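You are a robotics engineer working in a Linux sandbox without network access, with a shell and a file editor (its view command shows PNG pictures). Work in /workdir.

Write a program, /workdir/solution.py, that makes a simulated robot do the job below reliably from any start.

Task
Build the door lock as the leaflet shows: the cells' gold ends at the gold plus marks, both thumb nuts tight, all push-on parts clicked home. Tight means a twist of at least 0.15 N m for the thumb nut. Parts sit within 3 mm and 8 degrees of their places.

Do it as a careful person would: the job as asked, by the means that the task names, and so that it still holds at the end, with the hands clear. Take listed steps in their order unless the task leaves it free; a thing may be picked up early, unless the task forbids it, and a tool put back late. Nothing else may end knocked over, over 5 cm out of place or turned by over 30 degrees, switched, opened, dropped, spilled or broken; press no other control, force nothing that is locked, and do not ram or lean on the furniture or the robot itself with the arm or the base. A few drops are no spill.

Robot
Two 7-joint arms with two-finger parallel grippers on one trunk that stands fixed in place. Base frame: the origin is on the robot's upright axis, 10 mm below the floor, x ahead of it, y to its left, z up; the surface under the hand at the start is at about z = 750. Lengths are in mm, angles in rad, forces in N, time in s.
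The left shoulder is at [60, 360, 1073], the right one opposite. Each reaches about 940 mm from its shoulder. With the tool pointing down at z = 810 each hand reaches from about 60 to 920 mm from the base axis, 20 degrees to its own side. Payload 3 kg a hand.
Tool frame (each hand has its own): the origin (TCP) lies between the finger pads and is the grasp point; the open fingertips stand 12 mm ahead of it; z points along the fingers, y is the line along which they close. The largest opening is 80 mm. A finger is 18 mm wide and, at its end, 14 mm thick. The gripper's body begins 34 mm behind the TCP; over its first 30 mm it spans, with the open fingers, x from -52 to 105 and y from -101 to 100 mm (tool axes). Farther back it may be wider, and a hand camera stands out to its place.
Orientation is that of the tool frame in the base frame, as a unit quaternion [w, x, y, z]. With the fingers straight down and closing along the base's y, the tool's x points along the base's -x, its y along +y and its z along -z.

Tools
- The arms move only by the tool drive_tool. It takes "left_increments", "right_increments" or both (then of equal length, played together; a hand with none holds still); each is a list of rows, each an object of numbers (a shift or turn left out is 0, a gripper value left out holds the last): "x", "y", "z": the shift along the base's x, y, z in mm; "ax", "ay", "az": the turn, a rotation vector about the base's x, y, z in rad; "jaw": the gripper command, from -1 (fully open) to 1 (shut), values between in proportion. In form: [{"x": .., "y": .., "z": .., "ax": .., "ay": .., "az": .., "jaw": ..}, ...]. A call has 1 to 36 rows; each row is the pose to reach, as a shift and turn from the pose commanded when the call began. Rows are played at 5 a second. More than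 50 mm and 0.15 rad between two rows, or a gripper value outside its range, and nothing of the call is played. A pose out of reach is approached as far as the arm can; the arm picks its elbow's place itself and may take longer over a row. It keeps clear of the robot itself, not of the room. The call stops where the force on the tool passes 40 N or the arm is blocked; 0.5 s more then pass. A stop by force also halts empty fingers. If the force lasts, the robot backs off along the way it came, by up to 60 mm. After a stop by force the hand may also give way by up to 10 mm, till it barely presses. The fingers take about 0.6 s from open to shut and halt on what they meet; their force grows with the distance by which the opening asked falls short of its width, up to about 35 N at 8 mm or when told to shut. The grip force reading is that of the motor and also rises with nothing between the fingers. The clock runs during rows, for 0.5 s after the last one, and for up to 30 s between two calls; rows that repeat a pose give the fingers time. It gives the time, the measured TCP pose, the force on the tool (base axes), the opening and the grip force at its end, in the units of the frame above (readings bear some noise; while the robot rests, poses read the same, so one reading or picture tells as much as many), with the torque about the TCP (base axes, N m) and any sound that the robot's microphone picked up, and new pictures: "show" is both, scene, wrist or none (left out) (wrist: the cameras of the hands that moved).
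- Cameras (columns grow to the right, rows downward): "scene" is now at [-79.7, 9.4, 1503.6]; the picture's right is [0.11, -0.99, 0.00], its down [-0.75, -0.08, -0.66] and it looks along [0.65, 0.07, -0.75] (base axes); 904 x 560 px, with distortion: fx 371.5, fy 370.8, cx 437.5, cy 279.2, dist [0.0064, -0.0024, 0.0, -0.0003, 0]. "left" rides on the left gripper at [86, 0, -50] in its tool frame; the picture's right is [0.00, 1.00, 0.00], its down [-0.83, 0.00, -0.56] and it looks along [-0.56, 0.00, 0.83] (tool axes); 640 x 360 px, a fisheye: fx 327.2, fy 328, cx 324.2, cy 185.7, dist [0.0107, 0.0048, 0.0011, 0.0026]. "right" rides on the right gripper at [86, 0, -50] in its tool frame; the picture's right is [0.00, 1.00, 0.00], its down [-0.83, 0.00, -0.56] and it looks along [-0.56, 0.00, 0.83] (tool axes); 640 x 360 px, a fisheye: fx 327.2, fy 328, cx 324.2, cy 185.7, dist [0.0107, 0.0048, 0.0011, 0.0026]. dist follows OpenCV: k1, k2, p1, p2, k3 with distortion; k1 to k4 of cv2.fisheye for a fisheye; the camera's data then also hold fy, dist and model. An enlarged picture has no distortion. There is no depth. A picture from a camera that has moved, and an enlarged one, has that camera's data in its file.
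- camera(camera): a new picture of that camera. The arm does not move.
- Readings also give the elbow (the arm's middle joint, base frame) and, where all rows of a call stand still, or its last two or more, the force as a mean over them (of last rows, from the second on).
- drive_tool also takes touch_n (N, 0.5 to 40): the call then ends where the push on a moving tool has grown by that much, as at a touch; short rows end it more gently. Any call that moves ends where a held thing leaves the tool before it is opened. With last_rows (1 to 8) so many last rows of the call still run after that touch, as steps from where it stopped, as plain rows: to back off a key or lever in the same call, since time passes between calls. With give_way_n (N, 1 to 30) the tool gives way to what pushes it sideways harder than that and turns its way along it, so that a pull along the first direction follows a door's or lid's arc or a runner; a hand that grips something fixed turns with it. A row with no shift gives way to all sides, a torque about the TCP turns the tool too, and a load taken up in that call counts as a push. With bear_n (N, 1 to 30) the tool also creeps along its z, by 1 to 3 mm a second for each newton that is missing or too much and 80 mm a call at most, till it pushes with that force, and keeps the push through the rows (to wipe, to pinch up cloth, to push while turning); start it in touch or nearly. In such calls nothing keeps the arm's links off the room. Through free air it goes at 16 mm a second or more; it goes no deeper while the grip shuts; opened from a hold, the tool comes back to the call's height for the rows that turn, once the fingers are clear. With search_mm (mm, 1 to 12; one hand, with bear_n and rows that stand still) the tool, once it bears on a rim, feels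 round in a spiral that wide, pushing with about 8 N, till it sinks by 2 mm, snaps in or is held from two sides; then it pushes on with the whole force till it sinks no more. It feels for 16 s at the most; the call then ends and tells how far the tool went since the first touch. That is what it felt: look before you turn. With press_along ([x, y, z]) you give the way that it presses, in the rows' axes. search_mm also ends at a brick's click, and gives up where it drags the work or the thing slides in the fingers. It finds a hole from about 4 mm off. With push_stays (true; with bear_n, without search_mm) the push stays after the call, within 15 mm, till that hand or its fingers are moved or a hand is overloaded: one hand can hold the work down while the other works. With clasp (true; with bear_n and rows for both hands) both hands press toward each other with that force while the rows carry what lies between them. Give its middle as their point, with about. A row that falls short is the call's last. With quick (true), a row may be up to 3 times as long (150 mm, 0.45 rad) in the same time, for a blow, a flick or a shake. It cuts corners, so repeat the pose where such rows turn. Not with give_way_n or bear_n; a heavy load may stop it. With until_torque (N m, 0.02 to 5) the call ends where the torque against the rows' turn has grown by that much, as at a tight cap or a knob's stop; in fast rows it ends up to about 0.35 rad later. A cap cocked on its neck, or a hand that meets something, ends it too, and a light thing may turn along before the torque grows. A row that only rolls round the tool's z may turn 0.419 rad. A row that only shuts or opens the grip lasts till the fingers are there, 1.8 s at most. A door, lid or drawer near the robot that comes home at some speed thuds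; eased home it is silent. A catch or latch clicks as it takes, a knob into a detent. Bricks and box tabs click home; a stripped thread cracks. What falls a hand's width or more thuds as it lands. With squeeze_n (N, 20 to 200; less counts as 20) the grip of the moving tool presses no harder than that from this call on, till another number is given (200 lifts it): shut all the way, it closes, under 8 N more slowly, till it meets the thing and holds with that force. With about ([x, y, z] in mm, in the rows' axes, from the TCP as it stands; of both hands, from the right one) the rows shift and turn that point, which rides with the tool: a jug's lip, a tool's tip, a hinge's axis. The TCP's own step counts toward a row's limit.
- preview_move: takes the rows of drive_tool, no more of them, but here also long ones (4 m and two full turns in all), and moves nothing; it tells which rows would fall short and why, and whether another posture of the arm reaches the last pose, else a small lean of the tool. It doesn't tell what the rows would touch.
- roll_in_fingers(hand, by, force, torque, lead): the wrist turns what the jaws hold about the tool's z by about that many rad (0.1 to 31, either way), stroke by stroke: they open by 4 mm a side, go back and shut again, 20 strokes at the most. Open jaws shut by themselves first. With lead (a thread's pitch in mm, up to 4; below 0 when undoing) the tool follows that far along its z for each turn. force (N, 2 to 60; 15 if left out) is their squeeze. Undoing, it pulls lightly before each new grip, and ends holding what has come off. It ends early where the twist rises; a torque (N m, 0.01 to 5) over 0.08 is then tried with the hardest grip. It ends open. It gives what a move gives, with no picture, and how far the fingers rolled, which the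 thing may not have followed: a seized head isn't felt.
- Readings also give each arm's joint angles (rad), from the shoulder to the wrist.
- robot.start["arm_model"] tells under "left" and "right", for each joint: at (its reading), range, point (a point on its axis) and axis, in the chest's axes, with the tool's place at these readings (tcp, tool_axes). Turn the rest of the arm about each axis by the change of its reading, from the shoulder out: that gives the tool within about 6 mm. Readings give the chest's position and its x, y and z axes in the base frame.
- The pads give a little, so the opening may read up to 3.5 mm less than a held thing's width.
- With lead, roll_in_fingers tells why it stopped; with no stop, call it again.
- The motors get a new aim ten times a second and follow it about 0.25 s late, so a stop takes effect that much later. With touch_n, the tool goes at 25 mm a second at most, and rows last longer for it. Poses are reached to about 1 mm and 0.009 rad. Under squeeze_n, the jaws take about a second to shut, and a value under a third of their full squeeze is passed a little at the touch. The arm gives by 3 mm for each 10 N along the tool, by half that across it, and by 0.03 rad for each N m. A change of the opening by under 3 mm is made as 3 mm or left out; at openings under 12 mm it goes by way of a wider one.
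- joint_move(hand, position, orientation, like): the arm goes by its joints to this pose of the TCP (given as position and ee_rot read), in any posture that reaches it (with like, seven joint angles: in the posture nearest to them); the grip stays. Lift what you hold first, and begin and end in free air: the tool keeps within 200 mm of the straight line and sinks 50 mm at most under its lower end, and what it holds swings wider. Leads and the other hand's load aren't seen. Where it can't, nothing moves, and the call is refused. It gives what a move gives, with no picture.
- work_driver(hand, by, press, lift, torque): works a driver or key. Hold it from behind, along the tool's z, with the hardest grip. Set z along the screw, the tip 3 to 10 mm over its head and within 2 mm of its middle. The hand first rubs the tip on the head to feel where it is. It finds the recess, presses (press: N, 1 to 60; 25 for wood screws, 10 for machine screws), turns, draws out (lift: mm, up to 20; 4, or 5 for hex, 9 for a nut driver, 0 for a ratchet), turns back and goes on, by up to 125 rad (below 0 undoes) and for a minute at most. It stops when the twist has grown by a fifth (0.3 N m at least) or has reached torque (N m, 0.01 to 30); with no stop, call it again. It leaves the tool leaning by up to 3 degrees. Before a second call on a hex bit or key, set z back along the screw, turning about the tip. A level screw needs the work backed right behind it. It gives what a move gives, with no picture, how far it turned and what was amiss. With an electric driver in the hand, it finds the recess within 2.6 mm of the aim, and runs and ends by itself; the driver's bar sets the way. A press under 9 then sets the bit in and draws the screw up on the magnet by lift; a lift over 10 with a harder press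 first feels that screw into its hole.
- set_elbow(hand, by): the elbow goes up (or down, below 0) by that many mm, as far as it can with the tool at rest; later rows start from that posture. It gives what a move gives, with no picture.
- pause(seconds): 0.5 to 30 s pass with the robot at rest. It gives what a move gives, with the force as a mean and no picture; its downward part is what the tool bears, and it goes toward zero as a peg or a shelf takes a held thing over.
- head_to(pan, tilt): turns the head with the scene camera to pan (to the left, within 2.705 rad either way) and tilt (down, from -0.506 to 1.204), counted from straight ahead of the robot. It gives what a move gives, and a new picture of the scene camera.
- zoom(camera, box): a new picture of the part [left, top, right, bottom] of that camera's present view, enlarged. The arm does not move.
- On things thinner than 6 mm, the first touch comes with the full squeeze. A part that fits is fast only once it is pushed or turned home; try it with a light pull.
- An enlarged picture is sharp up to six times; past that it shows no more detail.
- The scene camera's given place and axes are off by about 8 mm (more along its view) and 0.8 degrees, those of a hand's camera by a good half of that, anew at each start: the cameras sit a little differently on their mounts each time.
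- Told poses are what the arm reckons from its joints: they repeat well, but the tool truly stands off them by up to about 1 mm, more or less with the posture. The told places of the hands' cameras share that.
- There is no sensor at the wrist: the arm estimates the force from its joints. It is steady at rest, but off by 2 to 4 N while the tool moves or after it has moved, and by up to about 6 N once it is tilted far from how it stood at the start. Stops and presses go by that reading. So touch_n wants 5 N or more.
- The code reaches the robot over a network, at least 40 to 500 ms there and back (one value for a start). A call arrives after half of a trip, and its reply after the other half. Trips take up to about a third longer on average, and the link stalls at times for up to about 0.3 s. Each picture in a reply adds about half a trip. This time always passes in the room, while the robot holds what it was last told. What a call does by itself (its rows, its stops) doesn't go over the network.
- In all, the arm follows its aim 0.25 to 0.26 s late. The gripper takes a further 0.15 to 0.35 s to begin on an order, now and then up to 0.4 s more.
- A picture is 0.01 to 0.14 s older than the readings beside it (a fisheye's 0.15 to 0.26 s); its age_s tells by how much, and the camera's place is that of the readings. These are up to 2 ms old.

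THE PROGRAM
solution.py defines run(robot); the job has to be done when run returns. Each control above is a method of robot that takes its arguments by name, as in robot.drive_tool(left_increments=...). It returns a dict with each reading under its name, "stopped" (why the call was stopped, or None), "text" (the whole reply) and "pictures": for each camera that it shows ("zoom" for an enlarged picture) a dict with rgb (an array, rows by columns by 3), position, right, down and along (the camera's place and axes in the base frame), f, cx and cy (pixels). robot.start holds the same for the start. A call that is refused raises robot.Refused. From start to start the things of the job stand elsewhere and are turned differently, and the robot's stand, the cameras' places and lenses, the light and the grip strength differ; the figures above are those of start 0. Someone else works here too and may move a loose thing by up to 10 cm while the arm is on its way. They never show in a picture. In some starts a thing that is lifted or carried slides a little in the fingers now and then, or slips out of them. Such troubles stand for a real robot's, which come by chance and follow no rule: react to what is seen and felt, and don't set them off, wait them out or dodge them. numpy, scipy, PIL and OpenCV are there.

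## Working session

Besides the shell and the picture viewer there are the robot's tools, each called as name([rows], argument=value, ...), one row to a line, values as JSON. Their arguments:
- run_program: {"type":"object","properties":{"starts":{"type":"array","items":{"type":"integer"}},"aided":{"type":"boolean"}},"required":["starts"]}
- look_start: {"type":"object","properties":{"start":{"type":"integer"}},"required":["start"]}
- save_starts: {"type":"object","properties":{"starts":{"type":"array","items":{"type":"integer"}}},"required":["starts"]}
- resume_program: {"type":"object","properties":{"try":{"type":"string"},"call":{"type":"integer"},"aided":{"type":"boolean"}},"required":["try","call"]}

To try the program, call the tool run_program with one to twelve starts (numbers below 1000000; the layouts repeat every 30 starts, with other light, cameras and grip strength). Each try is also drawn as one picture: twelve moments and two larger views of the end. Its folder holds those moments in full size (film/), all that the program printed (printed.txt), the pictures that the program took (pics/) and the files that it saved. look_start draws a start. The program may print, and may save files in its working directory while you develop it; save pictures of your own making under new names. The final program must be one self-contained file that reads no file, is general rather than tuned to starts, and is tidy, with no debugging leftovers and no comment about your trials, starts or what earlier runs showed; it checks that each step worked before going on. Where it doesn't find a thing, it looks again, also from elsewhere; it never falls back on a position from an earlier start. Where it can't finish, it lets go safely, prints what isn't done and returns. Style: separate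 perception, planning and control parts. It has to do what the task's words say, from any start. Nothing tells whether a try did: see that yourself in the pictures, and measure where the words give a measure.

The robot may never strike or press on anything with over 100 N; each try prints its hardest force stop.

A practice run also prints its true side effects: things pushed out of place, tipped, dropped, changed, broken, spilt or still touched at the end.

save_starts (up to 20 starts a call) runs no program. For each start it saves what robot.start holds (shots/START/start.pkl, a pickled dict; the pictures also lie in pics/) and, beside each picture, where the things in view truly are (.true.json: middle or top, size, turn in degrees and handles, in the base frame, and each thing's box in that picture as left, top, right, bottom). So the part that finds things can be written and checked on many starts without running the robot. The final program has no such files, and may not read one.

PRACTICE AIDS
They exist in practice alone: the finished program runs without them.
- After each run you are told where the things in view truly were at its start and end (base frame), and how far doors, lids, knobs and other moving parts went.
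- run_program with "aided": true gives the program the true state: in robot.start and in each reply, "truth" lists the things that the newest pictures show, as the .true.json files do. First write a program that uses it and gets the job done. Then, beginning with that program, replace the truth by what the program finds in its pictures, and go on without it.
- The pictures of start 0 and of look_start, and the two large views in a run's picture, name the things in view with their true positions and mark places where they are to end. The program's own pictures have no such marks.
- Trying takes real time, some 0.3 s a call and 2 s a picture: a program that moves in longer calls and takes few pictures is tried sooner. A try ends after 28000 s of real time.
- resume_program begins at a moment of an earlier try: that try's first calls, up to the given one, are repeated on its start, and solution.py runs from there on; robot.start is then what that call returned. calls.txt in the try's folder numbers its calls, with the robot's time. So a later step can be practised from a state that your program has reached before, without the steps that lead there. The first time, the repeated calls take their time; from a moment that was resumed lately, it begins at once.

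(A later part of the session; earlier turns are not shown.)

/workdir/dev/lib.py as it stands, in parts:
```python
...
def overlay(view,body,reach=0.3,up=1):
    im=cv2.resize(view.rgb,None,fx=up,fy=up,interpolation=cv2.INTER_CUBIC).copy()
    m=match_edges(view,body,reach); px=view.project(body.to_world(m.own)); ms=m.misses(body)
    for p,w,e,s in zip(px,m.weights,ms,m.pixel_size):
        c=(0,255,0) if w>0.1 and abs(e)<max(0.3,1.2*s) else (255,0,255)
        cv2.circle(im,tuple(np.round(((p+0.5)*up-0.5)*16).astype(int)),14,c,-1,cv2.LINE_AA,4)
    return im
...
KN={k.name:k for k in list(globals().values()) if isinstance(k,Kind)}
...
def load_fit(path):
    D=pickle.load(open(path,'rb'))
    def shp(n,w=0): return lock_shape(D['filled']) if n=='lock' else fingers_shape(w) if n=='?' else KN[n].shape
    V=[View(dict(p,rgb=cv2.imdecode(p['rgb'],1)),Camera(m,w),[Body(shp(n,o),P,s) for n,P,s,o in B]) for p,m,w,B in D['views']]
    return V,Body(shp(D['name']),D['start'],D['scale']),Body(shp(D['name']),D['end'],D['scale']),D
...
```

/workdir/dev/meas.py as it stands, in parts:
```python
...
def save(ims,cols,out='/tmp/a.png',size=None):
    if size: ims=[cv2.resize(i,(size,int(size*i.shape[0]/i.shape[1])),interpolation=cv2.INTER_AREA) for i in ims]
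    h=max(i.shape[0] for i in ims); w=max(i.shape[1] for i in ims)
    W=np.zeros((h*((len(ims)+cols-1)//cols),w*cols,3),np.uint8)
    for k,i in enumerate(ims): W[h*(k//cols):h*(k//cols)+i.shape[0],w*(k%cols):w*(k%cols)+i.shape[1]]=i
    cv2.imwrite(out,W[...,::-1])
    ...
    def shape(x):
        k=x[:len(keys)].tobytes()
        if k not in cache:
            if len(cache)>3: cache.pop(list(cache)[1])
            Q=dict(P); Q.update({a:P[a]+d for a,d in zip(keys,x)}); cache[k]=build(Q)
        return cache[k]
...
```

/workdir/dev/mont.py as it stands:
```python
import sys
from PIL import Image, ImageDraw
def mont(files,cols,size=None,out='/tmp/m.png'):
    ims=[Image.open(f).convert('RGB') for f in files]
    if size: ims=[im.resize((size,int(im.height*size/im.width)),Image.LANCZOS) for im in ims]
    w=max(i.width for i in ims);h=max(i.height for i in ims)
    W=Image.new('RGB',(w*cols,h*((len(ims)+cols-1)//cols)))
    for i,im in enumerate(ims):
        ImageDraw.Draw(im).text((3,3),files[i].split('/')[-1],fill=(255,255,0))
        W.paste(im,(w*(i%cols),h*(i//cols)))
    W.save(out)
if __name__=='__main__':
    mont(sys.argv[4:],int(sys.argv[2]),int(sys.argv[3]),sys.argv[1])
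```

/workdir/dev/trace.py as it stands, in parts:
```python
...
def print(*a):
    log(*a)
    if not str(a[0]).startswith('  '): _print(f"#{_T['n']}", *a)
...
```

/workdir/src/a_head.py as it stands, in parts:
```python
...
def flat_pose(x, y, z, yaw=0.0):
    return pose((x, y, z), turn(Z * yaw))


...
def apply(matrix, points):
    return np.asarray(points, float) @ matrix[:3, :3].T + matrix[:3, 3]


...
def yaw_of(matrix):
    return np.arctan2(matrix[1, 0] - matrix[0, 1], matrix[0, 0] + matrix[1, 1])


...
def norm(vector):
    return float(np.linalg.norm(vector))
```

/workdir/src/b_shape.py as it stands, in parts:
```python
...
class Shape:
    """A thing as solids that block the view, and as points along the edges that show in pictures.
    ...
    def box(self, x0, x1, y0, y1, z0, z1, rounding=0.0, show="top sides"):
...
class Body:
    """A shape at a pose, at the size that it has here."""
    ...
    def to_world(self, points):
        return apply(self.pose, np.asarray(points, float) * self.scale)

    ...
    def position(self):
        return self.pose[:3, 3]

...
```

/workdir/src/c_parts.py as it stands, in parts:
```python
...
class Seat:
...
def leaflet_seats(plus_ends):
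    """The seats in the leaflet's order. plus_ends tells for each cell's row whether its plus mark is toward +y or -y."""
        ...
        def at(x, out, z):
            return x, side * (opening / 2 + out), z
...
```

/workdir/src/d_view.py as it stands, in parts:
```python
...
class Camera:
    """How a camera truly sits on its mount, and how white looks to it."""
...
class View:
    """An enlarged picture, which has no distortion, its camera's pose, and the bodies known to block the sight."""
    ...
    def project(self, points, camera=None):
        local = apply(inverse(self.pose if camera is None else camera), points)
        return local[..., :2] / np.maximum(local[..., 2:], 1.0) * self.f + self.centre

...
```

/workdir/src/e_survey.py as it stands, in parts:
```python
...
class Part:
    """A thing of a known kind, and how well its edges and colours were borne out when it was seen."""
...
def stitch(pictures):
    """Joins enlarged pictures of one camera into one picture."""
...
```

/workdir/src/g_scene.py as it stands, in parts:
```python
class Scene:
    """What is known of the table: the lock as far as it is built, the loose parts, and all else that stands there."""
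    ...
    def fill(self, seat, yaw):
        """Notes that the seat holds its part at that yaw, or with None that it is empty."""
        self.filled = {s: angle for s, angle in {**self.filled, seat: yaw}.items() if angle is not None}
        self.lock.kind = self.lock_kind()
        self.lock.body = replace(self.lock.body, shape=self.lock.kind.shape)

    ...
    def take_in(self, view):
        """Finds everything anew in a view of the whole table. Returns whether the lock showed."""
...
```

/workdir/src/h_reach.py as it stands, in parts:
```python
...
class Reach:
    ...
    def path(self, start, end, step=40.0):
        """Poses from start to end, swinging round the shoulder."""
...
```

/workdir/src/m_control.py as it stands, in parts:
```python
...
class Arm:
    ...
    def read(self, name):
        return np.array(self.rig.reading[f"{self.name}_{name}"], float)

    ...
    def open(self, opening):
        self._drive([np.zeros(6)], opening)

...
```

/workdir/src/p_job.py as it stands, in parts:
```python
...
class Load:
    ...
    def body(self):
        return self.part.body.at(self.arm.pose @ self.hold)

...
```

```bash
cd /workdir && cat dev/trace.py dev/lib.py dev/mk.sh dev/ed.py
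```

```text
# ---- dev tracing (not part of the final program) ----
import pickle, sys, time, os, traceback
np.set_printoptions(precision=2, suppress=True, linewidth=200)
_T = dict(n=0, job=None, t0=time.time(), k=0); _log = open('trace.txt', 'w', buffering=1); os.makedirs('fits', exist_ok=True); os.makedirs('state', exist_ok=True)
_print = print
def log(*a): _print(f"#{_T['n']} {_T['job'].rig.reading['clock']:.0f}s", *a, file=_log)
def print(*a):
    log(*a)
    if not str(a[0]).startswith('  '): _print(f"#{_T['n']}", *a)
_KN = {k.name: k for k in list(globals().values()) if isinstance(k, Kind)}
_KN.update({k.name: k for k in LYING})
def _name(shape): return next((k.name for k in _KN.values() if k.shape is shape), 'lock' if isinstance(shape, Group) else '?')
class _Robot:
    def __init__(s, r): s.r, s.start, s.Refused = r, r.start, r.Refused
    def __getattr__(s, name):
        def f(**a):
            out = getattr(s.r, name)(**a); _T['n'] += 1
            ex = [l for l in out['text'].split('\n') if l.startswith(('heard', 'stopped')) and 'changed by as much' not in l]
            if ex: log('   !', name, ' | '.join(ex)[:250])
            if any('left the tool' in l for l in ex): L = _T['job'].load; log('   DROP', L and L.part.kind.name, out[(L.arm.name if L else 'left') + '_position'])
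            if 'truth' in out: _T['truth'] = out['truth']
            return out
        return f
_fit = fit_body
def _keep(tag, views, body, out, spreads, frame):
    j = _T['job']; f = f"fits/{_T['n']:04d}_{tag}.pkl"
    V = [(dict(v.picture, rgb=cv2.imencode('.jpg', v.rgb, [1, 93])[1]), v.camera.mount_error, v.camera.white.copy(), [(_name(b.shape), b.pose, b.scale, b.shape.boxes[2][0][1] * 2 if _name(b.shape) == '?' else 0) for b in v.blockers]) for v in views]
    pickle.dump(dict(views=V, name=_name(body.shape), start=body.pose, end=out.pose, scale=body.scale, spreads=spreads, frame=frame, filled={j.scene.seats.index(s): y for s, y in j.scene.filled.items()}), open(f, 'wb'))
def fit_body(views, body, spreads, frame=None):
    out, share = _fit(views, body, spreads, frame); fr = sys._getframe(1)
    if fr.f_code.co_name in ('<genexpr>', '<listcomp>'): fr = fr.f_back
    if fr.f_code.co_qualname.startswith('Job.'):
        F = pose(body.position, body.pose[:3, :3]) if frame is None else frame; d = offset(F, out.pose @ inverse(body.pose) @ F)
        log('    ', fr.f_code.co_name, _name(body.shape), d[:3].round(1), (d[3:] * 1e3).round().astype(int), 'sup', round(share, 2)); _keep(fr.f_code.co_name, views, body, out, spreads, frame)
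    return out, share
_spot = spot
def spot(view, kind, guesses, radius, *a, **k):
    p = _spot(view, kind, guesses, radius, *a, **k)
    if sys._getframe(1).f_code.co_qualname.startswith('Job.'):
        d = offset(guesses[0].pose, p.body.pose); log('     spot', kind.name, d[:3].round(1), round(d[5] * 1e3), 'sup', round(p.support, 2), 'col', round(p.colour, 2)); _keep('spot', [view], guesses[0], p.body, None, None)
    return p
def _wrap(cls, name, before=None, after=None):
    f = getattr(cls, name)
    def g(self, *a, **k):
        s = before(self, *a) if before else None
        r = f(self, *a, **k)
        if after: after(self, s, r, *a)
        return r
    setattr(cls, name, g)
def _state(j, seat):
    s = j.scene; log('==', j.scene.seats.index(seat), seat.kind.name, f"real {time.time() - _T['t0']:.0f}")
    pickle.dump(dict(seat=s.seats.index(seat), level=s.level, scale=s.scale, lock=s.lock.body.pose, filled={s.seats.index(k): y for k, y in s.filled.items()}, snapped=[s.seats.index(k) for k in j.snapped],
        parts=[(p.kind.name, p.body.pose) for p in [s.lock] + s.loose], boxes=[(b.shape.boxes, b.pose) for b in s.leaflet + s.clutter], rim=s.table_rim, n=_T['n'],
        head=(j.head.camera.mount_error, j.head.camera.white), reading={k: v for k, v in j.rig.reading.items() if k != 'pictures'},
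        arms={a.name: (a.camera.mount_error, a.camera.white, a.aim, a.mount, dict(a.lens, rgb=a.lens['rgb'].shape)) for a in j.arms.values()}), open(f"state/{_T['n']}.pkl", 'wb'))
_wrap(Job, 'install', _state)
_wrap(Job, 'carry_out', lambda j, m: log('  move', m.part.kind.name, j.arms[m.reach].name, m.part.body.position.round(), '->', 'seat' if m.seat else m.goal[:3, 3].round(), 'lean', round(norm(lean_of(m.grip.pose)), 2), 'cost', round(m.cost, 1), 'weak', round(m.grip.weakness, 1)))
_wrap(Job, 'take', None, lambda j, s, r, m: log('     took', r, 'width', round(j.arms[m.reach].width - m.grip.width, 1), j.arms[m.reach].read('grasp_force')))
_wrap(Job, 'sink', lambda j, arm, seat, home, *a: _T.update(home=home), lambda j, s, r, arm, seat, home, *a: log('     sunk', seat.kind.name, r, (arm.pose - home)[:3, 3].round(1)))
_wrap(Job, 'survey', None, lambda j, s, r: log('  survey', len(j.scene.loose), 'of', len(j.scene.seats) - len(j.scene.filled), 'lock', round(j.scene.lock.merit, 2), [(p.kind.name, round(float(p.merit), 2)) for p in j.scene.loose if p.merit < 1.3]))
_wrap(Job, 'get_ready', None, lambda j, s, r: log('  ready', len(j.scene.loose), round(j.scene.level, 1), round(j.scene.scale, 3), [s.place[3] > 0 for s in j.scene.seats if s.kind is CELL], [(p.kind.name, round(float(p.merit), 2)) for p in j.scene.loose if p.merit < 1.3]))
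_wrap(Arm, 'twist', None, lambda a, s, r, t: log('     twist', r, a.rig.reading['stopped'], a.rig.reading.get('fingers rolled'), a.rig.reading.get('strokes'), a.read('joint angles')))
_wrap(Arm, 'settle', lambda a: a.read('joint angles'), lambda a, s, r: log('     settle', a.name, s, a.read('joint angles') if (s != a.read('joint angles')).any() else ''))
def _home(): return next((f.f_locals['home'] for f in (sys._getframe(3),) if 'home' in f.f_locals), None)
def _touch(tag):
    def after(a, s, r, *args):
        h = _home(); log('      ', tag, round(float(args[0]), 1), r, (a.pose - (s if h is None else h))[:3, 3].round(1), a.read('ft_force'))
    return after
_wrap(Arm, 'lower', lambda a, d: a.aim, _touch('lower')); _wrap(Arm, 'press', lambda a, d: a.aim, _touch('press'))
def _restore(robot):
    D = pickle.load(open(open('/workdir/dev/resume.txt').read().strip(), 'rb'))
    robot.start = dict(D['reading'], pictures={n: dict(v[4], rgb=np.zeros(v[4]['rgb'], np.uint8)) for n, v in D['arms'].items()})
    j = _T['job'] = Job(robot); s = j.scene; _T['n'] = D['n']
    for a in j.arms.values(): a.camera.mount_error, a.camera.white, a.aim, a.mount = D['arms'][a.name][:4]
    j.head.camera.mount_error, j.head.camera.white = D['head']
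    s.level, s.scale, s.table_rim, s.seats = D['level'], D['scale'], D['rim'], leaflet_seats([1, -1, 1, -1])
    P = [Part(_KN[n], Body(_KN[n].shape, p, s.scale)) for n, p in D['parts']]; s.lock, s.loose = P[0], P[1:]
    B = [Body(Shape().box(*np.c_[b[0][0], b[0][1]].ravel(), show=''), p) for b, p in D['boxes']]; s.leaflet, s.clutter = B[:1], B[1:]
    for k, y in D['filled'].items(): s.fill(s.seats[k], y)
    j.snapped = {s.seats[k] for k in D['snapped']}; j.get_ready = lambda: None; inst = j.install
    j.install = lambda seat: None if s.seats.index(seat) < D['seat'] else inst(seat)
    return j
def run(robot):
    robot = _Robot(robot)
    j = _T['job'] = _restore(robot) if robot.start.get('clock', 1) > 0 else Job(robot)
    if 'STOP' in globals():
        inst = j.install; j.install = lambda seat: inst(seat) if j.scene.seats.index(seat) < STOP else None
    try: j.run()
    except Exception: log(traceback.format_exc()); _print(traceback.format_exc()[-400:])
    log('end real', round(time.time() - _T['t0']))
import sys,pickle,copy,glob,json,time,os
exec(''.join(open(f).read() for f in sorted(glob.glob('/workdir/src/[a-y]_*.py'))))
np.set_printoptions(precision=3,suppress=True,linewidth=170)
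def overlay(view,body,reach=0.3,up=1):
    im=cv2.resize(view.rgb,None,fx=up,fy=up,interpolation=cv2.INTER_CUBIC).copy()
    m=match_edges(view,body,reach); px=view.project(body.to_world(m.own)); ms=m.misses(body)
    for p,w,e,s in zip(px,m.weights,ms,m.pixel_size):
        c=(0,255,0) if w>0.1 and abs(e)<max(0.3,1.2*s) else (255,0,255)
        cv2.circle(im,tuple(np.round(((p+0.5)*up-0.5)*16).astype(int)),14,c,-1,cv2.LINE_AA,4)
    return im
_m=open('/workdir/dev/meas.py').read(); exec(_m[_m.index('def save'):_m.index('def refine')])
KN={k.name:k for k in list(globals().values()) if isinstance(k,Kind)}
def lock_shape(filled):
    s=Scene(); s.seats=leaflet_seats([1,-1,1,-1]); s.filled={s.seats[k]:y for k,y in filled.items()}; return s.lock_kind().shape
def load_fit(path):
    D=pickle.load(open(path,'rb'))
    def shp(n,w=0): return lock_shape(D['filled']) if n=='lock' else fingers_shape(w) if n=='?' else KN[n].shape
    V=[View(dict(p,rgb=cv2.imdecode(p['rgb'],1)),Camera(m,w),[Body(shp(n,o),P,s) for n,P,s,o in B]) for p,m,w,B in D['views']]
    return V,Body(shp(D['name']),D['start'],D['scale']),Body(shp(D['name']),D['end'],D['scale']),D
def refit(build,P,sets,reaches=(1.2,0.8,0.5,0.4,0.3,0.3),ps=1.0,gs=(1,1,.5,.004,.004,.02)):
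    """sets = [(views, body)]; fits shape parameters P (dict) + a pose per set"""
    keys=list(P); n=len(keys); x=np.zeros(n+6*len(sets)); sp=np.r_[[ps]*n,gs*len(sets)]
    @lru_cache(64)
    def shp(t): return build(**{k:P[k]+d for k,d in zip(keys,t)})
    def bods(x): return [Body(shp(tuple(x[:n])),nudged(b.pose,x[n+6*i:][:6]),b.scale) for i,(_,b) in enumerate(sets)]
    for r in reaches:
        M=[(i,match_edges(v,b,r)) for i,((V,_),b) in enumerate(zip(sets,bods(x))) for v in V]; N=len(bods(x)[0].shape.edges)
        def f(x):
            B=bods(x)
            if len(B[0].shape.edges)!=N: B=[Body(bods(x0)[0].shape,b.pose,b.scale) for b in B]
            return np.concatenate([replace(m,own=B[i].shape.outline(B[i].to_own(m.view.eye))[0][m.rows]).misses(B[i]) for i,m in M])
        x0=x; x=robust_step(f,np.concatenate([m.weights for _,m in M]),r,x,sp)
    print({k:round(float(P[k]+d),2) for k,d in zip(keys,x)},[round(float(support([match_edges(v,b,.3) for v in V],b)),2) for (V,_),b in zip(sets,bods(x))])
    return bods(x)
#!/bin/bash
# mk.sh [devfile...] : solution.py = src + dev files
cd /workdir; cat src/*.py > solution.py; for f in "$@"; do cat dev/$f.py >> solution.py; done
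def edit(p,*pairs):
    p='/workdir/'+p; s=open(p).read()
    for a,b in zip(pairs[::2],pairs[1::2]):
        if isinstance(a,tuple):
            i=s.index(a[0]); j=s.index(a[1],i+1) if a[1] else len(s); s=s[:i]+b+s[j:]
        else:
            assert s.count(a)==1,(s.count(a),a); s=s.replace(a,b)
    open(p,'w').write(s)
```

```bash
cd /workdir && for s in 1 2 3 4 5 6 7 8 9 10 11 12; do echo "--- $s"; grep -E "Setback|DROP|Not done|built|twist|Traceback|end real" runs/028_start$s/trace.txt | grep -v "^#[0-9]* [0-9]*s    ! roll" | cut -c1-170; done
```

```text
--- 1
#124 252s Setback in fitting the white gear: the fingers did not close on the white gear as they should
#291 532s Setback in fitting the gear cover: the case is not where it was
#317 581s Setback in fitting the gear cover: the case is not where it was
#343 630s Setback in fitting the gear cover: the case is not where it was
#369 679s Setback in fitting the gear cover: the case is not where it was
#396 733s Setback in fitting the gear cover: the case is not where it was
#422 781s Setback in fitting the gear cover: the case is not where it was
#448 830s Setback in fitting the gear cover: the case is not where it was
#455 848s Not done: gear cover, thumb nut, thumb nut, button, knob, relay, buzzer, cell, cell, cell, cell, battery cover
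#455 848s end real 958
--- 2
#308 523s Setback in fitting the thumb nut: the thumb nut is not tight
#363 616s      twist False None 3.997 2 [ 0.9   0.69  0.13  1.86 -0.13  0.6   1.2 ]
#364 618s Setback in fitting the thumb nut: the thumb nut is not tight
#398 684s      twist True the twist at the wrist rose to the torque asked for 0.227 2 [ 0.57  0.76  0.48  1.84 -0.54  0.67 -2.3 ]
#458 771s Setback in fitting the thumb nut: the thumb nut is not tight
#514 866s      twist False None 3.997 2 [ 0.94  0.6  -0.08  2.03  0.08  0.51  1.06]
#515 868s Setback in fitting the thumb nut: the thumb nut is not tight
#549 932s      twist True the twist at the wrist rose to the torque asked for 0.017 2 [ 0.58  0.62  0.27  2.01 -0.3   0.54 -2.67]
#828 1343s The door lock is built.
#828 1343s end real 1722
--- 3
#67 123s Setback in fitting the deadbolt: the fingers did not close on the deadbolt as they should
#286 452s Setback in fitting the thumb nut: the thumb nut is not tight
#363 575s      twist True the twist at the wrist rose to the torque asked for 0.017 2 [ 0.63  0.69 -0.24  1.87  0.27  0.61  1.13]
#459 732s      twist True the twist at the wrist rose to the torque asked for 2.286 3 [ 0.62  0.7   0.07  1.83 -0.09  0.61 -0.33]
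#613 944s Setback in fitting the cell: the cell does not show in its seat
#684 1044s Setback in fitting the cell: the cell sits askew
#821 1253s The door lock is built.
#821 1253s end real 1704
--- 4
#34 65s    DROP case [550.1, -118.2, 795.7]
#34 67s Setback in fitting the circuit board: the right arm was stopped: stopped in row 8 (right hand): the held thing left the tool; the commanded pose is now the measur
#66 117s Setback in fitting the circuit board: the fingers did not close on the circuit board as they should
#170 292s Setback in fitting the black gear: the black gear slipped out of the fingers
#181 300s Setback in fitting the black gear: no black gear is in sight
#190 310s Setback in fitting the black gear: no black gear is in sight
#199 319s Setback in fitting the black gear: no way was found to bring the black gear to its seat
#208 332s Setback in fitting the black gear: no black gear is in sight
#217 343s Setback in fitting the black gear: no black gear is in sight
#226 352s Setback in fitting the black gear: no way was found to bring the black gear to its seat
#226 352s Not done: black gear, sensor, motor, gear cover, thumb nut, thumb nut, button, knob, relay, buzzer, cell, cell, cell, cell, battery cover
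#226 352s end real 552
--- 5
#233 454s Setback in fitting the gear cover: the case is not where it was
#368 715s      twist True the twist at the wrist rose to the torque asked for 0.035 2 [ 0.21  0.66  0.49  1.99 -0.53  0.61 -2.49]
#472 928s      twist True the twist at the wrist rose to the torque asked for 1.431 4 [ 0.33  0.74  0.22  1.74 -0.24  0.68  0.03]
#539 1056s Setback in fitting the relay: no way was found to bring the relay to its seat
#550 1067s Setback in fitting the relay: no way was found to bring the relay to its seat
#559 1080s Setback in fitting the relay: no way was found to bring the relay to its seat
#568 1094s Setback in fitting the relay: no way was found to bring the relay to its seat
#577 1107s Setback in fitting the relay: no way was found to bring the relay to its seat
#586 1121s Setback in fitting the relay: no way was found to bring the relay to its seat
#595 1134s Setback in fitting the relay: no way was found to bring the relay to its seat
#595 1134s Not done: relay, buzzer, cell, cell, cell, cell, battery cover
#595 1134s end real 1437
--- 6
#145 321s Setback in fitting the sensor: the fingers did not close on the lying sensor as they should
#262 524s    DROP gear cover [738.1, 222.8, 792.0]
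#262 528s Setback in fitting the gear cover: the left arm was stopped: stopped in row 12 (left hand): the held thing left the tool; the commanded pose is now the measured
#318 641s    DROP thumb nut [607.3, -89.8, 783.9]
#318 645s Setback in fitting the thumb nut: the right arm was stopped: stopped in row 14 (right hand): the held thing left the tool; the commanded pose is now the measure
#339 679s    DROP thumb nut [587.3, -107.1, 776.9]
#339 682s Setback in fitting the thumb nut: the right arm was stopped: stopped in row 10 (right hand): the held thing left the tool; the commanded pose is now the measure
#443 872s      twist True the twist at the wrist rose to the torque asked for 0.297 2 [ 0.52  0.45 -0.09  2.34  0.11  0.35 -2.65]
#446 874s Setback in fitting the thumb nut: the thumb nut sits askew
#479 934s Setback in fitting the thumb nut: the thumb nut is not tight
#500 973s Setback in fitting the thumb nut: the right arm was stopped: stopped in row 3 (right hand): the force on the tool passed its limit at 40 N (the readings are fro
#501 973s    DROP None [419.8, 500.2, 1119.9]
#501 974s Setback in fitting the thumb nut: the right arm was stopped: stopped in row 4 (right hand): the held thing left the tool; the commanded pose is now the measured
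#541 1057s      twist True the twist at the wrist rose to the torque asked for 0.035 2 [ 0.36  0.47  0.01  2.3  -0.02  0.36 -2.61]
#544 1058s Setback in fitting the thumb nut: the thumb nut sits askew
#547 1069s Not done: thumb nut, thumb nut, button, knob, relay, buzzer, cell, cell, cell, cell, battery cover
#547 1069s end real 1270
--- 7
#37 84s Setback in fitting the circuit board: the case slipped out of the fingers
#48 93s Setback in fitting the circuit board: the case is not in sight
#59 117s Setback in fitting the circuit board: the case is not where it was
#150 284s    DROP white gear [669.7, 226.2, 772.0]
#150 287s Setback in fitting the white gear: the left arm was stopped: stopped in row 12 (left hand): the held thing left the tool; the commanded pose is now the measured
#419 770s      twist True the twist at the wrist rose to the torque asked for 0.017 2 [ 0.18  0.57  0.56  2.27 -0.69  0.47 -2.23]
#534 958s      twist True the twist at the wrist rose to the torque asked for 0.035 2 [ 0.27  0.78  0.69  1.99 -0.8   0.67 -2.12]
#665 1162s Setback in fitting the cell: the cell sits askew
#824 1426s The door lock is built.
#824 1426s end real 1823
--- 8
#37 79s Setback in fitting the circuit board: the case slipped out of the fingers
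#47 84s Setback in fitting the circuit board: the case is not in sight
#56 93s Setback in fitting the circuit board: the case is not in sight
#67 114s Setback in fitting the circuit board: the case is not where it was
#108 178s Setback in fitting the deadbolt: the deadbolt is not where it was
#387 622s Setback in fitting the thumb nut: the thumb nut is not tight
#429 686s Setback in fitting the thumb nut: the thumb nut is not tight
#498 798s      twist True the twist at the wrist rose to the torque asked for 0.384 2 [ 1.33  0.73 -0.43  1.91  0.5   0.61  0.62]
#568 902s Setback in fitting the thumb nut: the thumb nut is not tight
#637 1018s      twist True the twist at the wrist rose to the torque asked for 0.803 2 [ 0.68  0.45  0.18  2.37 -0.25  0.33  0.57]
#853 1334s Setback in fitting the cell: the fingers did not close on the cell as they should
#924 1447s The door lock is built.
#924 1447s end real 1947
--- 9
#43 88s Setback in fitting the deadbolt: no way was found to bring the deadbolt to its seat
#55 99s Setback in fitting the deadbolt: no way was found to bring the deadbolt to its seat
#64 110s Setback in fitting the deadbolt: no way was found to bring the deadbolt to its seat
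#73 121s Setback in fitting the deadbolt: no way was found to bring the deadbolt to its seat
#82 131s Setback in fitting the deadbolt: no way was found to bring the deadbolt to its seat
#91 142s Setback in fitting the deadbolt: no way was found to bring the deadbolt to its seat
#100 153s Setback in fitting the deadbolt: no way was found to bring the deadbolt to its seat
#100 153s Not done: deadbolt, yellow gear, white gear, black gear, sensor, motor, gear cover, thumb nut, thumb nut, button, knob, relay, buzzer, cell, cell, cell, cell, b
#100 153s end real 271
--- 10
#220 386s Setback in fitting the gear cover: no way was found to bring the gear cover to its seat
#231 395s Setback in fitting the gear cover: no way was found to bring the gear cover to its seat
#240 406s Setback in fitting the gear cover: no way was found to bring the gear cover to its seat
#249 417s Setback in fitting the gear cover: no way was found to bring the gear cover to its seat
#258 428s Setback in fitting the gear cover: no way was found to bring the gear cover to its seat
#267 440s Setback in fitting the gear cover: no way was found to bring the gear cover to its seat
#276 451s Setback in fitting the gear cover: no way was found to bring the gear cover to its seat
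#276 451s Not done: gear cover, thumb nut, thumb nut, button, knob, relay, buzzer, cell, cell, cell, cell, battery cover
#276 451s end real 622
--- 11
#167 331s    DROP motor [537.9, 147.6, 815.5]
#167 334s Setback in fitting the motor: the left arm was stopped: stopped in row 10 (left hand): the held thing left the tool; the commanded pose is now the measured one
#177 340s Setback in fitting the motor: no motor is in sight
#186 351s Setback in fitting the motor: no motor is in sight
#195 364s Setback in fitting the motor: no motor is in sight
#204 377s Setback in fitting the motor: no motor is in sight
#213 388s Setback in fitting the motor: no motor is in sight
#222 401s Setback in fitting the motor: no motor is in sight
#222 401s Not done: motor, gear cover, thumb nut, thumb nut, button, knob, relay, buzzer, cell, cell, cell, cell, battery cover
#222 401s end real 528
--- 12
#345 689s      twist True the twist at the wrist rose to the torque asked for 0.209 2 [ 0.5   0.52 -0.03  2.18  0.04  0.44  0.98]
#434 850s      twist False None 3.997 2 [-0.06  0.87  0.59  1.72 -0.67  0.77 -2.29]
#435 852s Setback in fitting the thumb nut: the thumb nut is not tight
#470 928s      twist True the twist at the wrist rose to the torque asked for 0.035 2 [ 0.76  0.77 -0.31  1.74  0.35  0.68  1.05]
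#613 1173s Setback in fitting the cell: the cell does not show in its seat
#772 1445s The door lock is built.
#772 1445s end real 1860
```

```bash
cd /workdir && grep -n -E "^#(27[0-9]|28[0-9]|29[01]) " runs/028_start1/trace.txt | cut -c1-150; echo; grep -h "find_lock" runs/028_start*/trace.txt | awk '{print $NF}' | sort -n | uniq -c | awk '{printf "%s:%s ",$2,$1}'; echo; grep -E "^#(28[0-9]|29[0-9]|30[0-8]) " runs/028_start2/trace.txt | cut -c1-130
```

```text
205:#272 499s      take gear cover [ 0.1 -0.  -0.2] [2 2 3] sup 0.8
206:#274 501s      see_load gear cover [-0.1 -1.1  0.1] [ 0 -3  2] sup 0.85
207:#274 501s      see_load gear cover [-0.1 -1.1  0.3] [ 2 -5  1] sup 0.88
208:#274 501s      see_load gear cover [-0.1 -1.   0.3] [ 3 -5  1] sup 0.87
209:#274 501s      took True width -0.6 32.1
210:#276 505s      see_load gear cover [ 0.3 -0.1 -0. ] [-2 -3 -2] sup 0.87
211:#276 505s      see_load gear cover [ 0.3 -0.1 -0. ] [-2 -3 -2] sup 0.87
212:#276 505s      see_load gear cover [ 0.3 -0.1 -0. ] [-2 -3 -2] sup 0.87
213:#278 510s        lower 11.1 False [ 0.4 -0.5 -9.4] [ 0.1 -0.6  3.1]
214:#280 513s   move gear cover left [740. 159. 736.] -> seat lean 0.0 cost 2.4 weak 0.0
215:#282 518s      spot gear cover [ 0.3 -2.3 -1. ] 2 sup 0.89 col 1.0
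216:#285 522s      take gear cover [ 0.   0.1 -0.1] [-1  2 -2] sup 0.84
217:#287 525s      see_load gear cover [ 0.3 -0.1  0. ] [-2 -1  1] sup 0.81
218:#287 525s      see_load gear cover [ 0.3 -0.1  0.1] [-2 -1  1] sup 0.82
219:#287 525s      see_load gear cover [ 0.4 -0.1  0. ] [-2 -1  1] sup 0.81
220:#287 525s      took True width -0.6 32.1
221:#290 532s      see_load gear cover [0.3 0.3 0.3] [ 0 -1 -1] sup 0.79
222:#290 532s      see_load gear cover [0.3 0.4 0.3] [ 0 -1 -1] sup 0.79
223:#290 532s      see_load gear cover [0.3 0.4 0.3] [ 0 -1 -1] sup 0.79
224:#291 532s      find_lock lock [0. 0. 0.] [0 0 0] sup 0.0
225:#291 532s      find_lock lock [0. 0. 0.] [0 0 0] sup 0.0
226:#291 532s Setback in fitting the gear cover: the case is not where it was

0.0:16 0.39:1 0.4:1 0.5:1 0.51:1 0.53:1 0.54:1 0.55:4 0.56:14 0.57:10 0.58:17 0.59:21 0.6:37 0.61:31 0.62:52 0.63:55 0.64:61 0.65:73 0.66:95 0.67:106 0.68:96 0.69:85 0.7:75 0.71:47 0.72:61 0.73:48 0.74:15 0.75:19 0.76:8 0.77:15 0.78:12 0.79:9 0.8:6 0.82:2 0.84:2 0.86:1 0.87:1 
#281 484s      find_lock lock [-0.3 -0.2 -0. ] [1 1 4] sup 0.63
#281 484s      find_lock lock [-0.1 -3.  -0.1] [ 1  0 44] sup 0.62
#284 488s      find_lock lock [-0.2 -0.8 -0.3] [-1  1  0] sup 0.66
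#284 488s      find_lock lock [-0.2 -0.8 -0.3] [-1  1  0] sup 0.66
#285 488s      tighten thumb nut [0.1 0.5 1. ] [-2  1  0] sup 0.98
#291 498s      find_lock lock [-1.1  0.2  0.5] [-1 -3 -7] sup 0.69
#291 498s      find_lock lock [0.7 1.1 0.1] [-3 -3 -6] sup 0.67
#292 498s      tighten thumb nut [ 0.2 -0.7 -1. ] [2 3 0] sup 0.92
#298 509s      find_lock lock [ 0.7 -0.4 -0.8] [-1  2  7] sup 0.68
#298 509s      find_lock lock [-0.2 -2.4 -0.8] [-1  2  6] sup 0.68
#299 509s      tighten thumb nut [ 0.1  0.  -0.5] [0 1 0] sup 0.96
#305 519s      find_lock lock [ 0.5 -0.4  0. ] [-2  0 -1] sup 0.65
#305 519s      find_lock lock [-0.5 -0.4  0. ] [-2  1 -3] sup 0.66
#306 519s      tighten thumb nut [ 0.1  0.5 -0.1] [-2  0  0] sup 0.96
#308 523s Setback in fitting the thumb nut: the thumb nut is not tight
```

```bash
cd /workdir && cat > /tmp/v.py <<'E'
exec(open('/workdir/dev/lib.py').read())
ims=[]
for f in sys.argv[1:]:
    V,a,b,D=load_fit(glob.glob('/workdir/runs/'+f+'*')[0])
    for v in V: ims.append(overlay(v,b))
save(ims,min(len(ims),3),size=640 if len(ims)<3 else 520)
E
grep -n "def save" -A12 dev/meas.py; OMP_NUM_THREADS=1 python /tmp/v.py 028_start1/fits/0291_find 028_start5/fits/0233_find 028_start2/fits/0305_find
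```

```text
12:def save(ims,cols,out='/tmp/a.png',size=None):
13-    if size: ims=[cv2.resize(i,(size,int(size*i.shape[0]/i.shape[1])),interpolation=cv2.INTER_AREA) for i in ims]
14-    h=max(i.shape[0] for i in ims); w=max(i.shape[1] for i in ims)
15-    W=np.zeros((h*((len(ims)+cols-1)//cols),w*cols,3),np.uint8)
16-    for k,i in enumerate(ims): W[h*(k//cols):h*(k//cols)+i.shape[0],w*(k%cols):w*(k%cols)+i.shape[1]]=i
17-    cv2.imwrite(out,W[...,::-1])
18-def refine(build,P,views,bodies,free=None,reaches=(1,0.7,0.5,0.4,0.3,0.3),pspread=1.5,groups=None,gs=(0.6,0.6,0.4,.002,.002,.004),blockers=None):
19-    """P: dict of params; bodies: one per view; groups: views sharing one pose change"""
20-    keys=free or list(P); groups=groups or list(range(len(views))); G=max(groups)+1
21-    blockers=blockers or [()]*len(views)
22-    x=np.zeros(len(keys)+6*G); spreads=np.r_[[pspread]*len(keys),np.tile(gs,G)]
23-    cache={}
24-    def shape(x):
```

View /tmp/a.png

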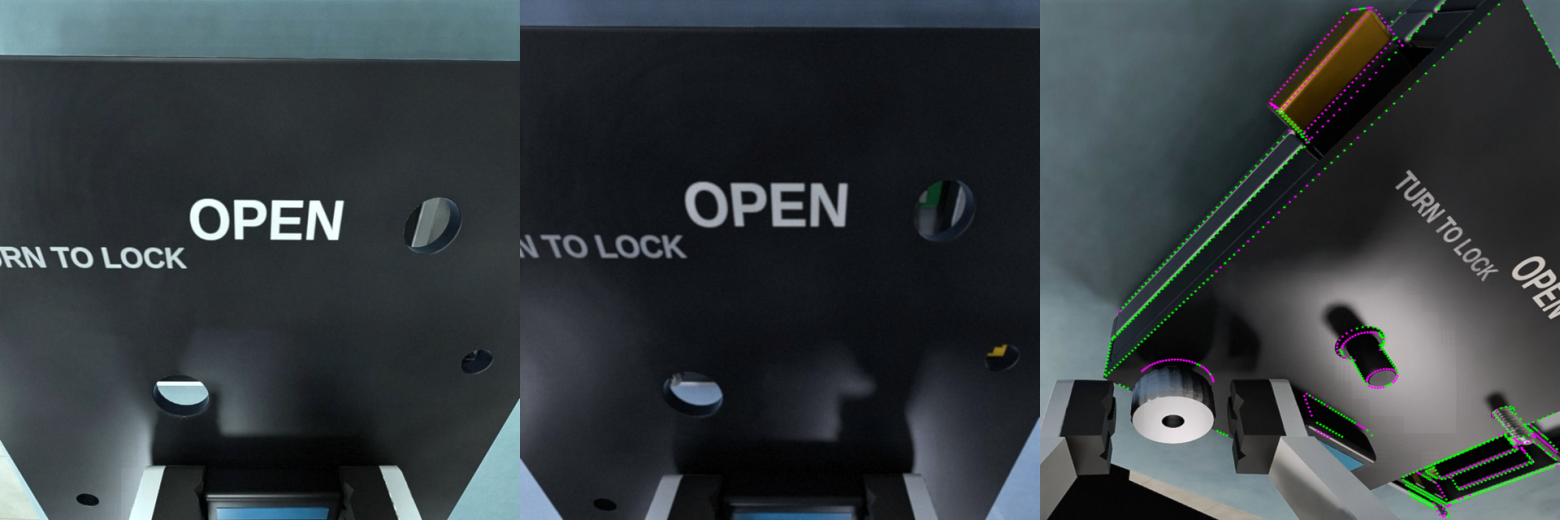

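```bash
cd /workdir
ls runs/028_start9 runs/028_start9/film; for s in 4 7 8; do echo "-- $s"; grep -E "^#(2[6-9]|3[0-9]) " runs/028_start$s/trace.txt | grep -E "move|took|see_load|DROP|Setback|\!" | awk '!s[$1 $3]++' | cut -c1-150; done; grep -h "move case" runs/028_start*/trace.txt | cut -c1-120; cat dev/t_plan.py
```

```text
runs/028_start9:
calls.txt
film
film.png
fits
pics
printed.txt
solution.py
state
trace.txt

runs/028_start9/film:
00_0s.png
01_9s.png
02_25s.png
03_41s.png
04_65s.png
05_74s.png
06_88s.png
07_94s.png
08_110s.png
09_131s.png
10_142s.png
11_155s.png
-- 4
#26 44s   move case right [ 604. -145.  731.] -> [ 520. -120.  731.] lean 0.0 cost 0.8 weak 0.0
#33 65s      see_load lock [-0.1  0.1 -0.1] [1 0 0] sup 0.56
#33 65s      took True width -0.0 35.7
#34 65s    ! drive_tool stopped in row 8 (right hand): the held thing left the tool; the commanded pose is now the measured one
#34 65s    DROP case [550.1, -118.2, 795.7]
#34 67s Setback in fitting the circuit board: the right arm was stopped: stopped in row 8 (right hand): the held thing left the tool; the commanded po
-- 7
#35 77s      see_load lock [-0.1 -0.2 -0.1] [ 0 -2 -1] sup 0.69
#35 77s      took True width -0.0 40.4
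#37 84s Setback in fitting the circuit board: the case slipped out of the fingers
-- 8
#35 71s      see_load lock [-0.   0.1 -0.1] [ 0  1 -1] sup 0.7
#35 71s      took True width -0.1 31.6
#37 79s Setback in fitting the circuit board: the case slipped out of the fingers
#26 48s   move case right [ 714. -108.  736.] -> [480. 160. 736.] lean 0.0 cost 1.4 weak 0.0
#27 47s   move case left [845.  68. 748.] -> [440.   0. 748.] lean 0.45 cost 3.6 weak 0.0
#83 186s   move case right [660. -58. 744.] -> [640.  60. 743.] lean 0.0 cost 2.0 weak 0.0
#26 44s   move case left [731. 100. 743.] -> [440. 100. 743.] lean 0.0 cost 1.2 weak 0.0
#26 42s   move case left [639.  54. 742.] -> [560.  60. 742.] lean 0.0 cost 0.9 weak 0.0
#26 44s   move case right [ 604. -145.  731.] -> [ 520. -120.  731.] lean 0.0 cost 0.8 weak 0.0
#45 74s   move case right [ 570. -132.  731.] -> [ 520. -120.  731.] lean 0.0 cost 0.8 weak 0.0
#27 53s   move case left [755.  -8. 750.] -> [620.  20. 750.] lean 0.25 cost 2.4 weak 0.0
#26 50s   move case left [782. 173. 736.] -> [460. -80. 736.] lean 0.0 cost 1.2 weak 0.0
#25 45s   move case left [735. 183. 736.] -> [ 540. -140.  736.] lean 0.0 cost 1.4 weak 0.0
#57 104s   move case left [667. 388. 736.] -> [360.  40. 736.] lean 0.0 cost 1.1 weak 0.0
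#69 124s   move case left [420. 503. 736.] -> [400. 120. 736.] lean 0.0 cost 1.4 weak 0.0
#25 41s   move case left [687. 147. 733.] -> [400.  80. 733.] lean 0.0 cost 1.3 weak 0.0
#65 101s   move case left [711. 276. 733.] -> [380.  60. 733.] lean 0.0 cost 1.1 weak 0.0
#77 120s   move case left [422. 504. 733.] -> [440. 500. 733.] lean 0.0 cost 1.4 weak 0.0
#118 184s   move case left [442. 501. 733.] -> [380. -40. 733.] lean 0.0 cost 1.6 weak 0.0
exec(open('/workdir/dev/lib.py').read())
KN={k.name:k for k in globals().copy().values() if isinstance(k,Kind)}
import signal
def boom(*a): raise TimeoutError
signal.signal(signal.SIGALRM,boom)
for f in sys.argv[1:]:
    D=pickle.load(open(f+'/scene.pkl','rb')); S=Scene(); S.level,S.scale,S.table_rim=D['level'],D['scale'],D['rim']; S.seats=leaflet_seats([1,-1,1,-1])
    P=[Part(KN[n],Body(KN[n].shape,p,S.scale)) for n,p in D['parts']]; S.lock,S.loose=P[0],P[1:]
    B=[Body(Shape().box(*b[0],show=''),p) for b,p in D['boxes']]; S.leaflet,S.clutter=B[:1],B[1:]
    R=[Reach(1),Reach(-1)]; out=[]
    def say(m,t): out.append(f"{m.part.kind.name[:6]}:{'LR'[R.index(m.reach)]}{m.cost:.0f}"+'w'*round(m.grip.weakness)+('' if m.seat else f"[lean {tilt_of(m.grip.pose@pose(rotation=DOWN)):.2f} {m.part.body.position[:2].round()}->{m.goal[:2,3].round()}]")+(f"({time.time()-t:.0f}s)" if time.time()-t>1.5 else ''))
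    t=time.time(); m=Planner(S,R).lock_move()
    if m: say(m,t); S.lock.body=S.lock.body.at(m.goal)
    for seat in S.seats:
        part=S.parts_for(seat)[0]
        for k in range(4):
            t=time.time(); signal.alarm(15)
            try: m=Planner(S,R).next_move(part,seat)
            except TimeoutError: m=None; out.append("TIMEOUT")
            signal.alarm(0)
            if m is None: out.append('FAIL '+part.kind.name+str(part.body.position.round())); break
            say(m,t)
            if m.seat: break
            if tilt_of(m.goal)>0.5: part.kind=part.kind.upright; part.body=Body(SENSOR.shape,flat_pose(*m.goal[:2,3],S.level),S.scale)
            else: part.body=part.body.at(m.goal)
        S.loose.remove(part); S.fill(seat,yaw_of(inverse(S.lock.body.pose)@seat.pose_in(S.lock.body)))
    print(f[-7:],' '.join(out))grep: warning: stray \ before !
grep: warning: stray \ before !
grep: warning: stray \ before !
```

```bash
cd /workdir && python dev/mont.py /tmp/a.png 2 800 shots/9/pics/*scene.png shots/10/pics/*scene.png runs/028_start5/film/$(ls runs/028_start5/film | tail -1) runs/028_start11/film/$(ls runs/028_start11/film | tail -1)
```

```text
(no output)
```

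View /tmp/a.png

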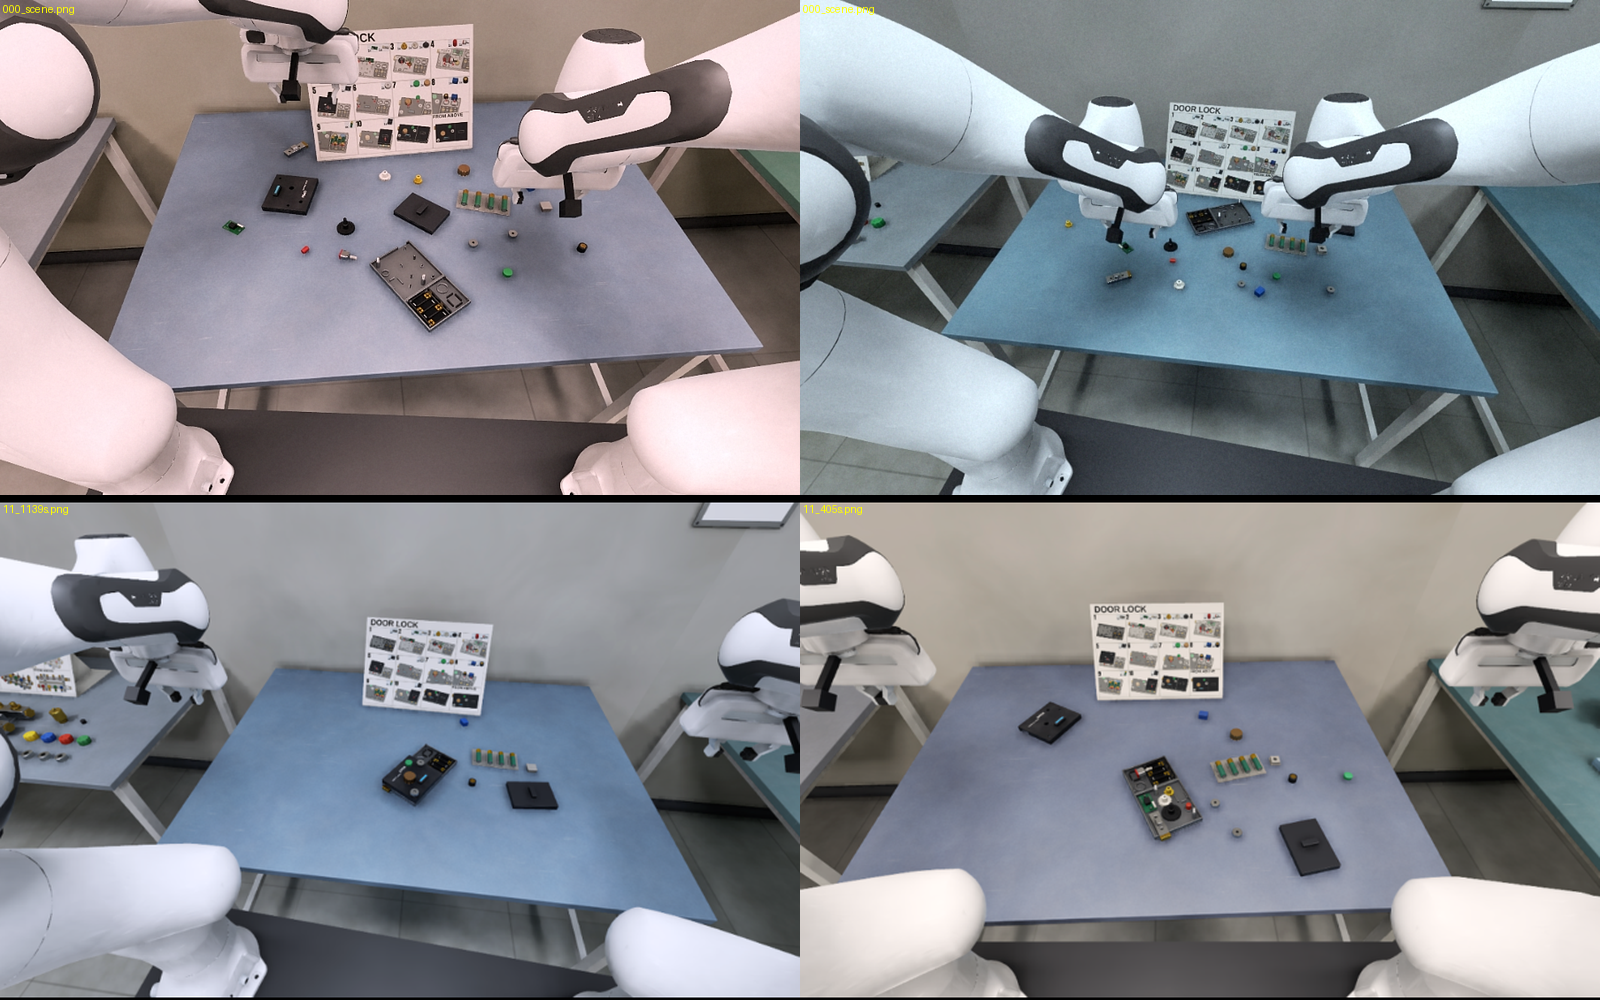

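```bash
cd /workdir && cat >> dev/lib.py <<'E'
def load_pic(path):
    J=json.load(open(path[:-4]+'.json')); J['rgb']=cv2.imread(path)[...,::-1].copy(); return J
def load_state(path):
    D=pickle.load(open(path,'rb')); S=Scene(); S.level,S.scale,S.table_rim,S.seats=D['level'],D['scale'],D['rim'],leaflet_seats([1,-1,1,-1])
    P=[Part(KN[n],Body(KN[n].shape,p,S.scale)) for n,p in D['parts']]; S.lock,S.loose=P[0],P[1:]
    B=[Body(Shape().box(*np.c_[b[0][0],b[0][1]].ravel(),show=''),p) for b,p in D['boxes']]; S.leaflet,S.clutter=B[:1],B[1:]
    for k,y in D['filled'].items(): S.fill(S.seats[k],y)
    return S,D
def states(run): return sorted(glob.glob(f'/workdir/runs/{run}/state/*.pkl'),key=lambda f:int(f.split('/')[-1][:-4]))
def overviews(run):
    fs=sorted(glob.glob(f'/workdir/runs/{run}/pics/*_zoom.png'),key=lambda f:int(f.split('/')[-1].split('_')[0]))
    fs=[f for f in fs if json.load(open(f[:-4]+'.json'))['position'][2]>1400]
    return [fs[k:k+8] for k in range(0,len(fs),8)]
def first_scene(run):
    """the first state, surveyed anew with the present code"""
    S,D=load_state(states(run)[0]); lock=S.lock.body; v=View(stitch([load_pic(f) for f in overviews(run)[0]]),Camera(*D['head'])); S.take_in(v); S.lock.body=S.lock.body.at(lock.pose); return S,v
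E
ls runs/028_start9/pics | head -20 | tr '\n' ' '; cat > /tmp/l.py <<'E'
exec(open('/workdir/dev/lib.py').read())
from scipy.optimize import least_squares
ims=[]
for s in (1,2,3,4,5,7,9,10,11,12):
    run=f'028_start{s}'; S,D=load_state(states(run)[0])
    f=sorted(glob.glob(f'/workdir/runs/{run}/pics/*_scene.png'))[1]; v=View(load_pic(f),Camera(*D['head']))
    W=S.leaflet[0]; w=W.shape.boxes[0][1][1]
    rgb=cv2.GaussianBlur(v.rgb,(0,0),0.7)/D['head'][1]; m=np.uint8(rgb.min(axis=2)>0.8)
    n,lab=cv2.connectedComponents(m,connectivity=4); p=v.project(W.to_world([(5,y,14) for y in np.linspace(20,w-20,20)])).astype(int); l=np.bincount(lab[p[:,1],p[:,0]])[1:].argmax()+1
    hull=cv2.convexHull(np.argwhere(lab==l)[:,::-1].astype(np.int32)); q=cv2.approxPolyDP(hull,6,True)[:,0].astype(float)
    if len(q)!=4: print(s,'no quad',len(q)); continue
    def C(x): return apply(flat_pose(x[0],x[1],S.level+2,x[2]),[(h*np.sin(x[3]),y,h*np.cos(x[3])) for h in (0,x[4]) for y in (0,x[5])])
    x0=np.r_[W.position[:2],yaw_of(W.pose),0.4,280,w]; P=v.project(C(x0)); q=q[[np.argmin(np.linalg.norm(q-p,axis=1)) for p in P]]
    r=least_squares(lambda x:(v.project(C(x))-q).ravel(),x0); print(s,r.x.round(2),(r.x-x0)[:3].round(2),round(np.abs(r.fun).max(),1))
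E
OMP_NUM_THREADS=1 python /tmp/l.py
```

```text
000_left.json 000_left.png 000_right.json 000_right.png 000_scene.json 000_scene.png 004_scene.json 004_scene.png 005_zoom.json 005_zoom.png 006_zoom.json 006_zoom.png 007_zoom.json 007_zoom.png 008_zoom.json 008_zoom.png 009_zoom.json 009_zoom.png 010_zoom.json 010_zoom.png 1 [ 900.44 -303.67   -0.2     0.5   277.61  392.03] [ 7.1   0.14 -0.01] 0.2
2 [991.52  39.81   0.28   0.52 303.14 421.72] [5.72 3.19 0.  ] 0.2
3 [ 984.6  -129.36    0.1     0.51  297.29  421.95] [11.15  1.13  0.01] 0.1
4 [ 825.57 -427.25   -0.24    0.49  312.41  437.6 ] [ 6.33  3.81 -0.01] 0.5
5 [ 943.14 -163.56   -0.01    0.51  307.43  430.51] [ 4.39  3.52 -0.02] 0.2
7 [904.55 -60.4   -0.     0.51 299.57 417.7 ] [ 3.62  5.29 -0.01] 0.1
9 [ 934.47 -200.89    0.18    0.5   322.28  446.83] [4.17 2.76 0.01] 0.2
10 [ 975.08 -136.3    -0.03    0.49  304.27  429.14] [8.43 3.11 0.  ] 0.2
11 [ 907.58 -110.92    0.01    0.48  283.21  399.47] [ 3.06  3.68 -0.02] 0.3
12 [ 894.04 -324.57   -0.07    0.49  307.39  428.25] [ 3.58  5.51 -0.02] 0.2
```

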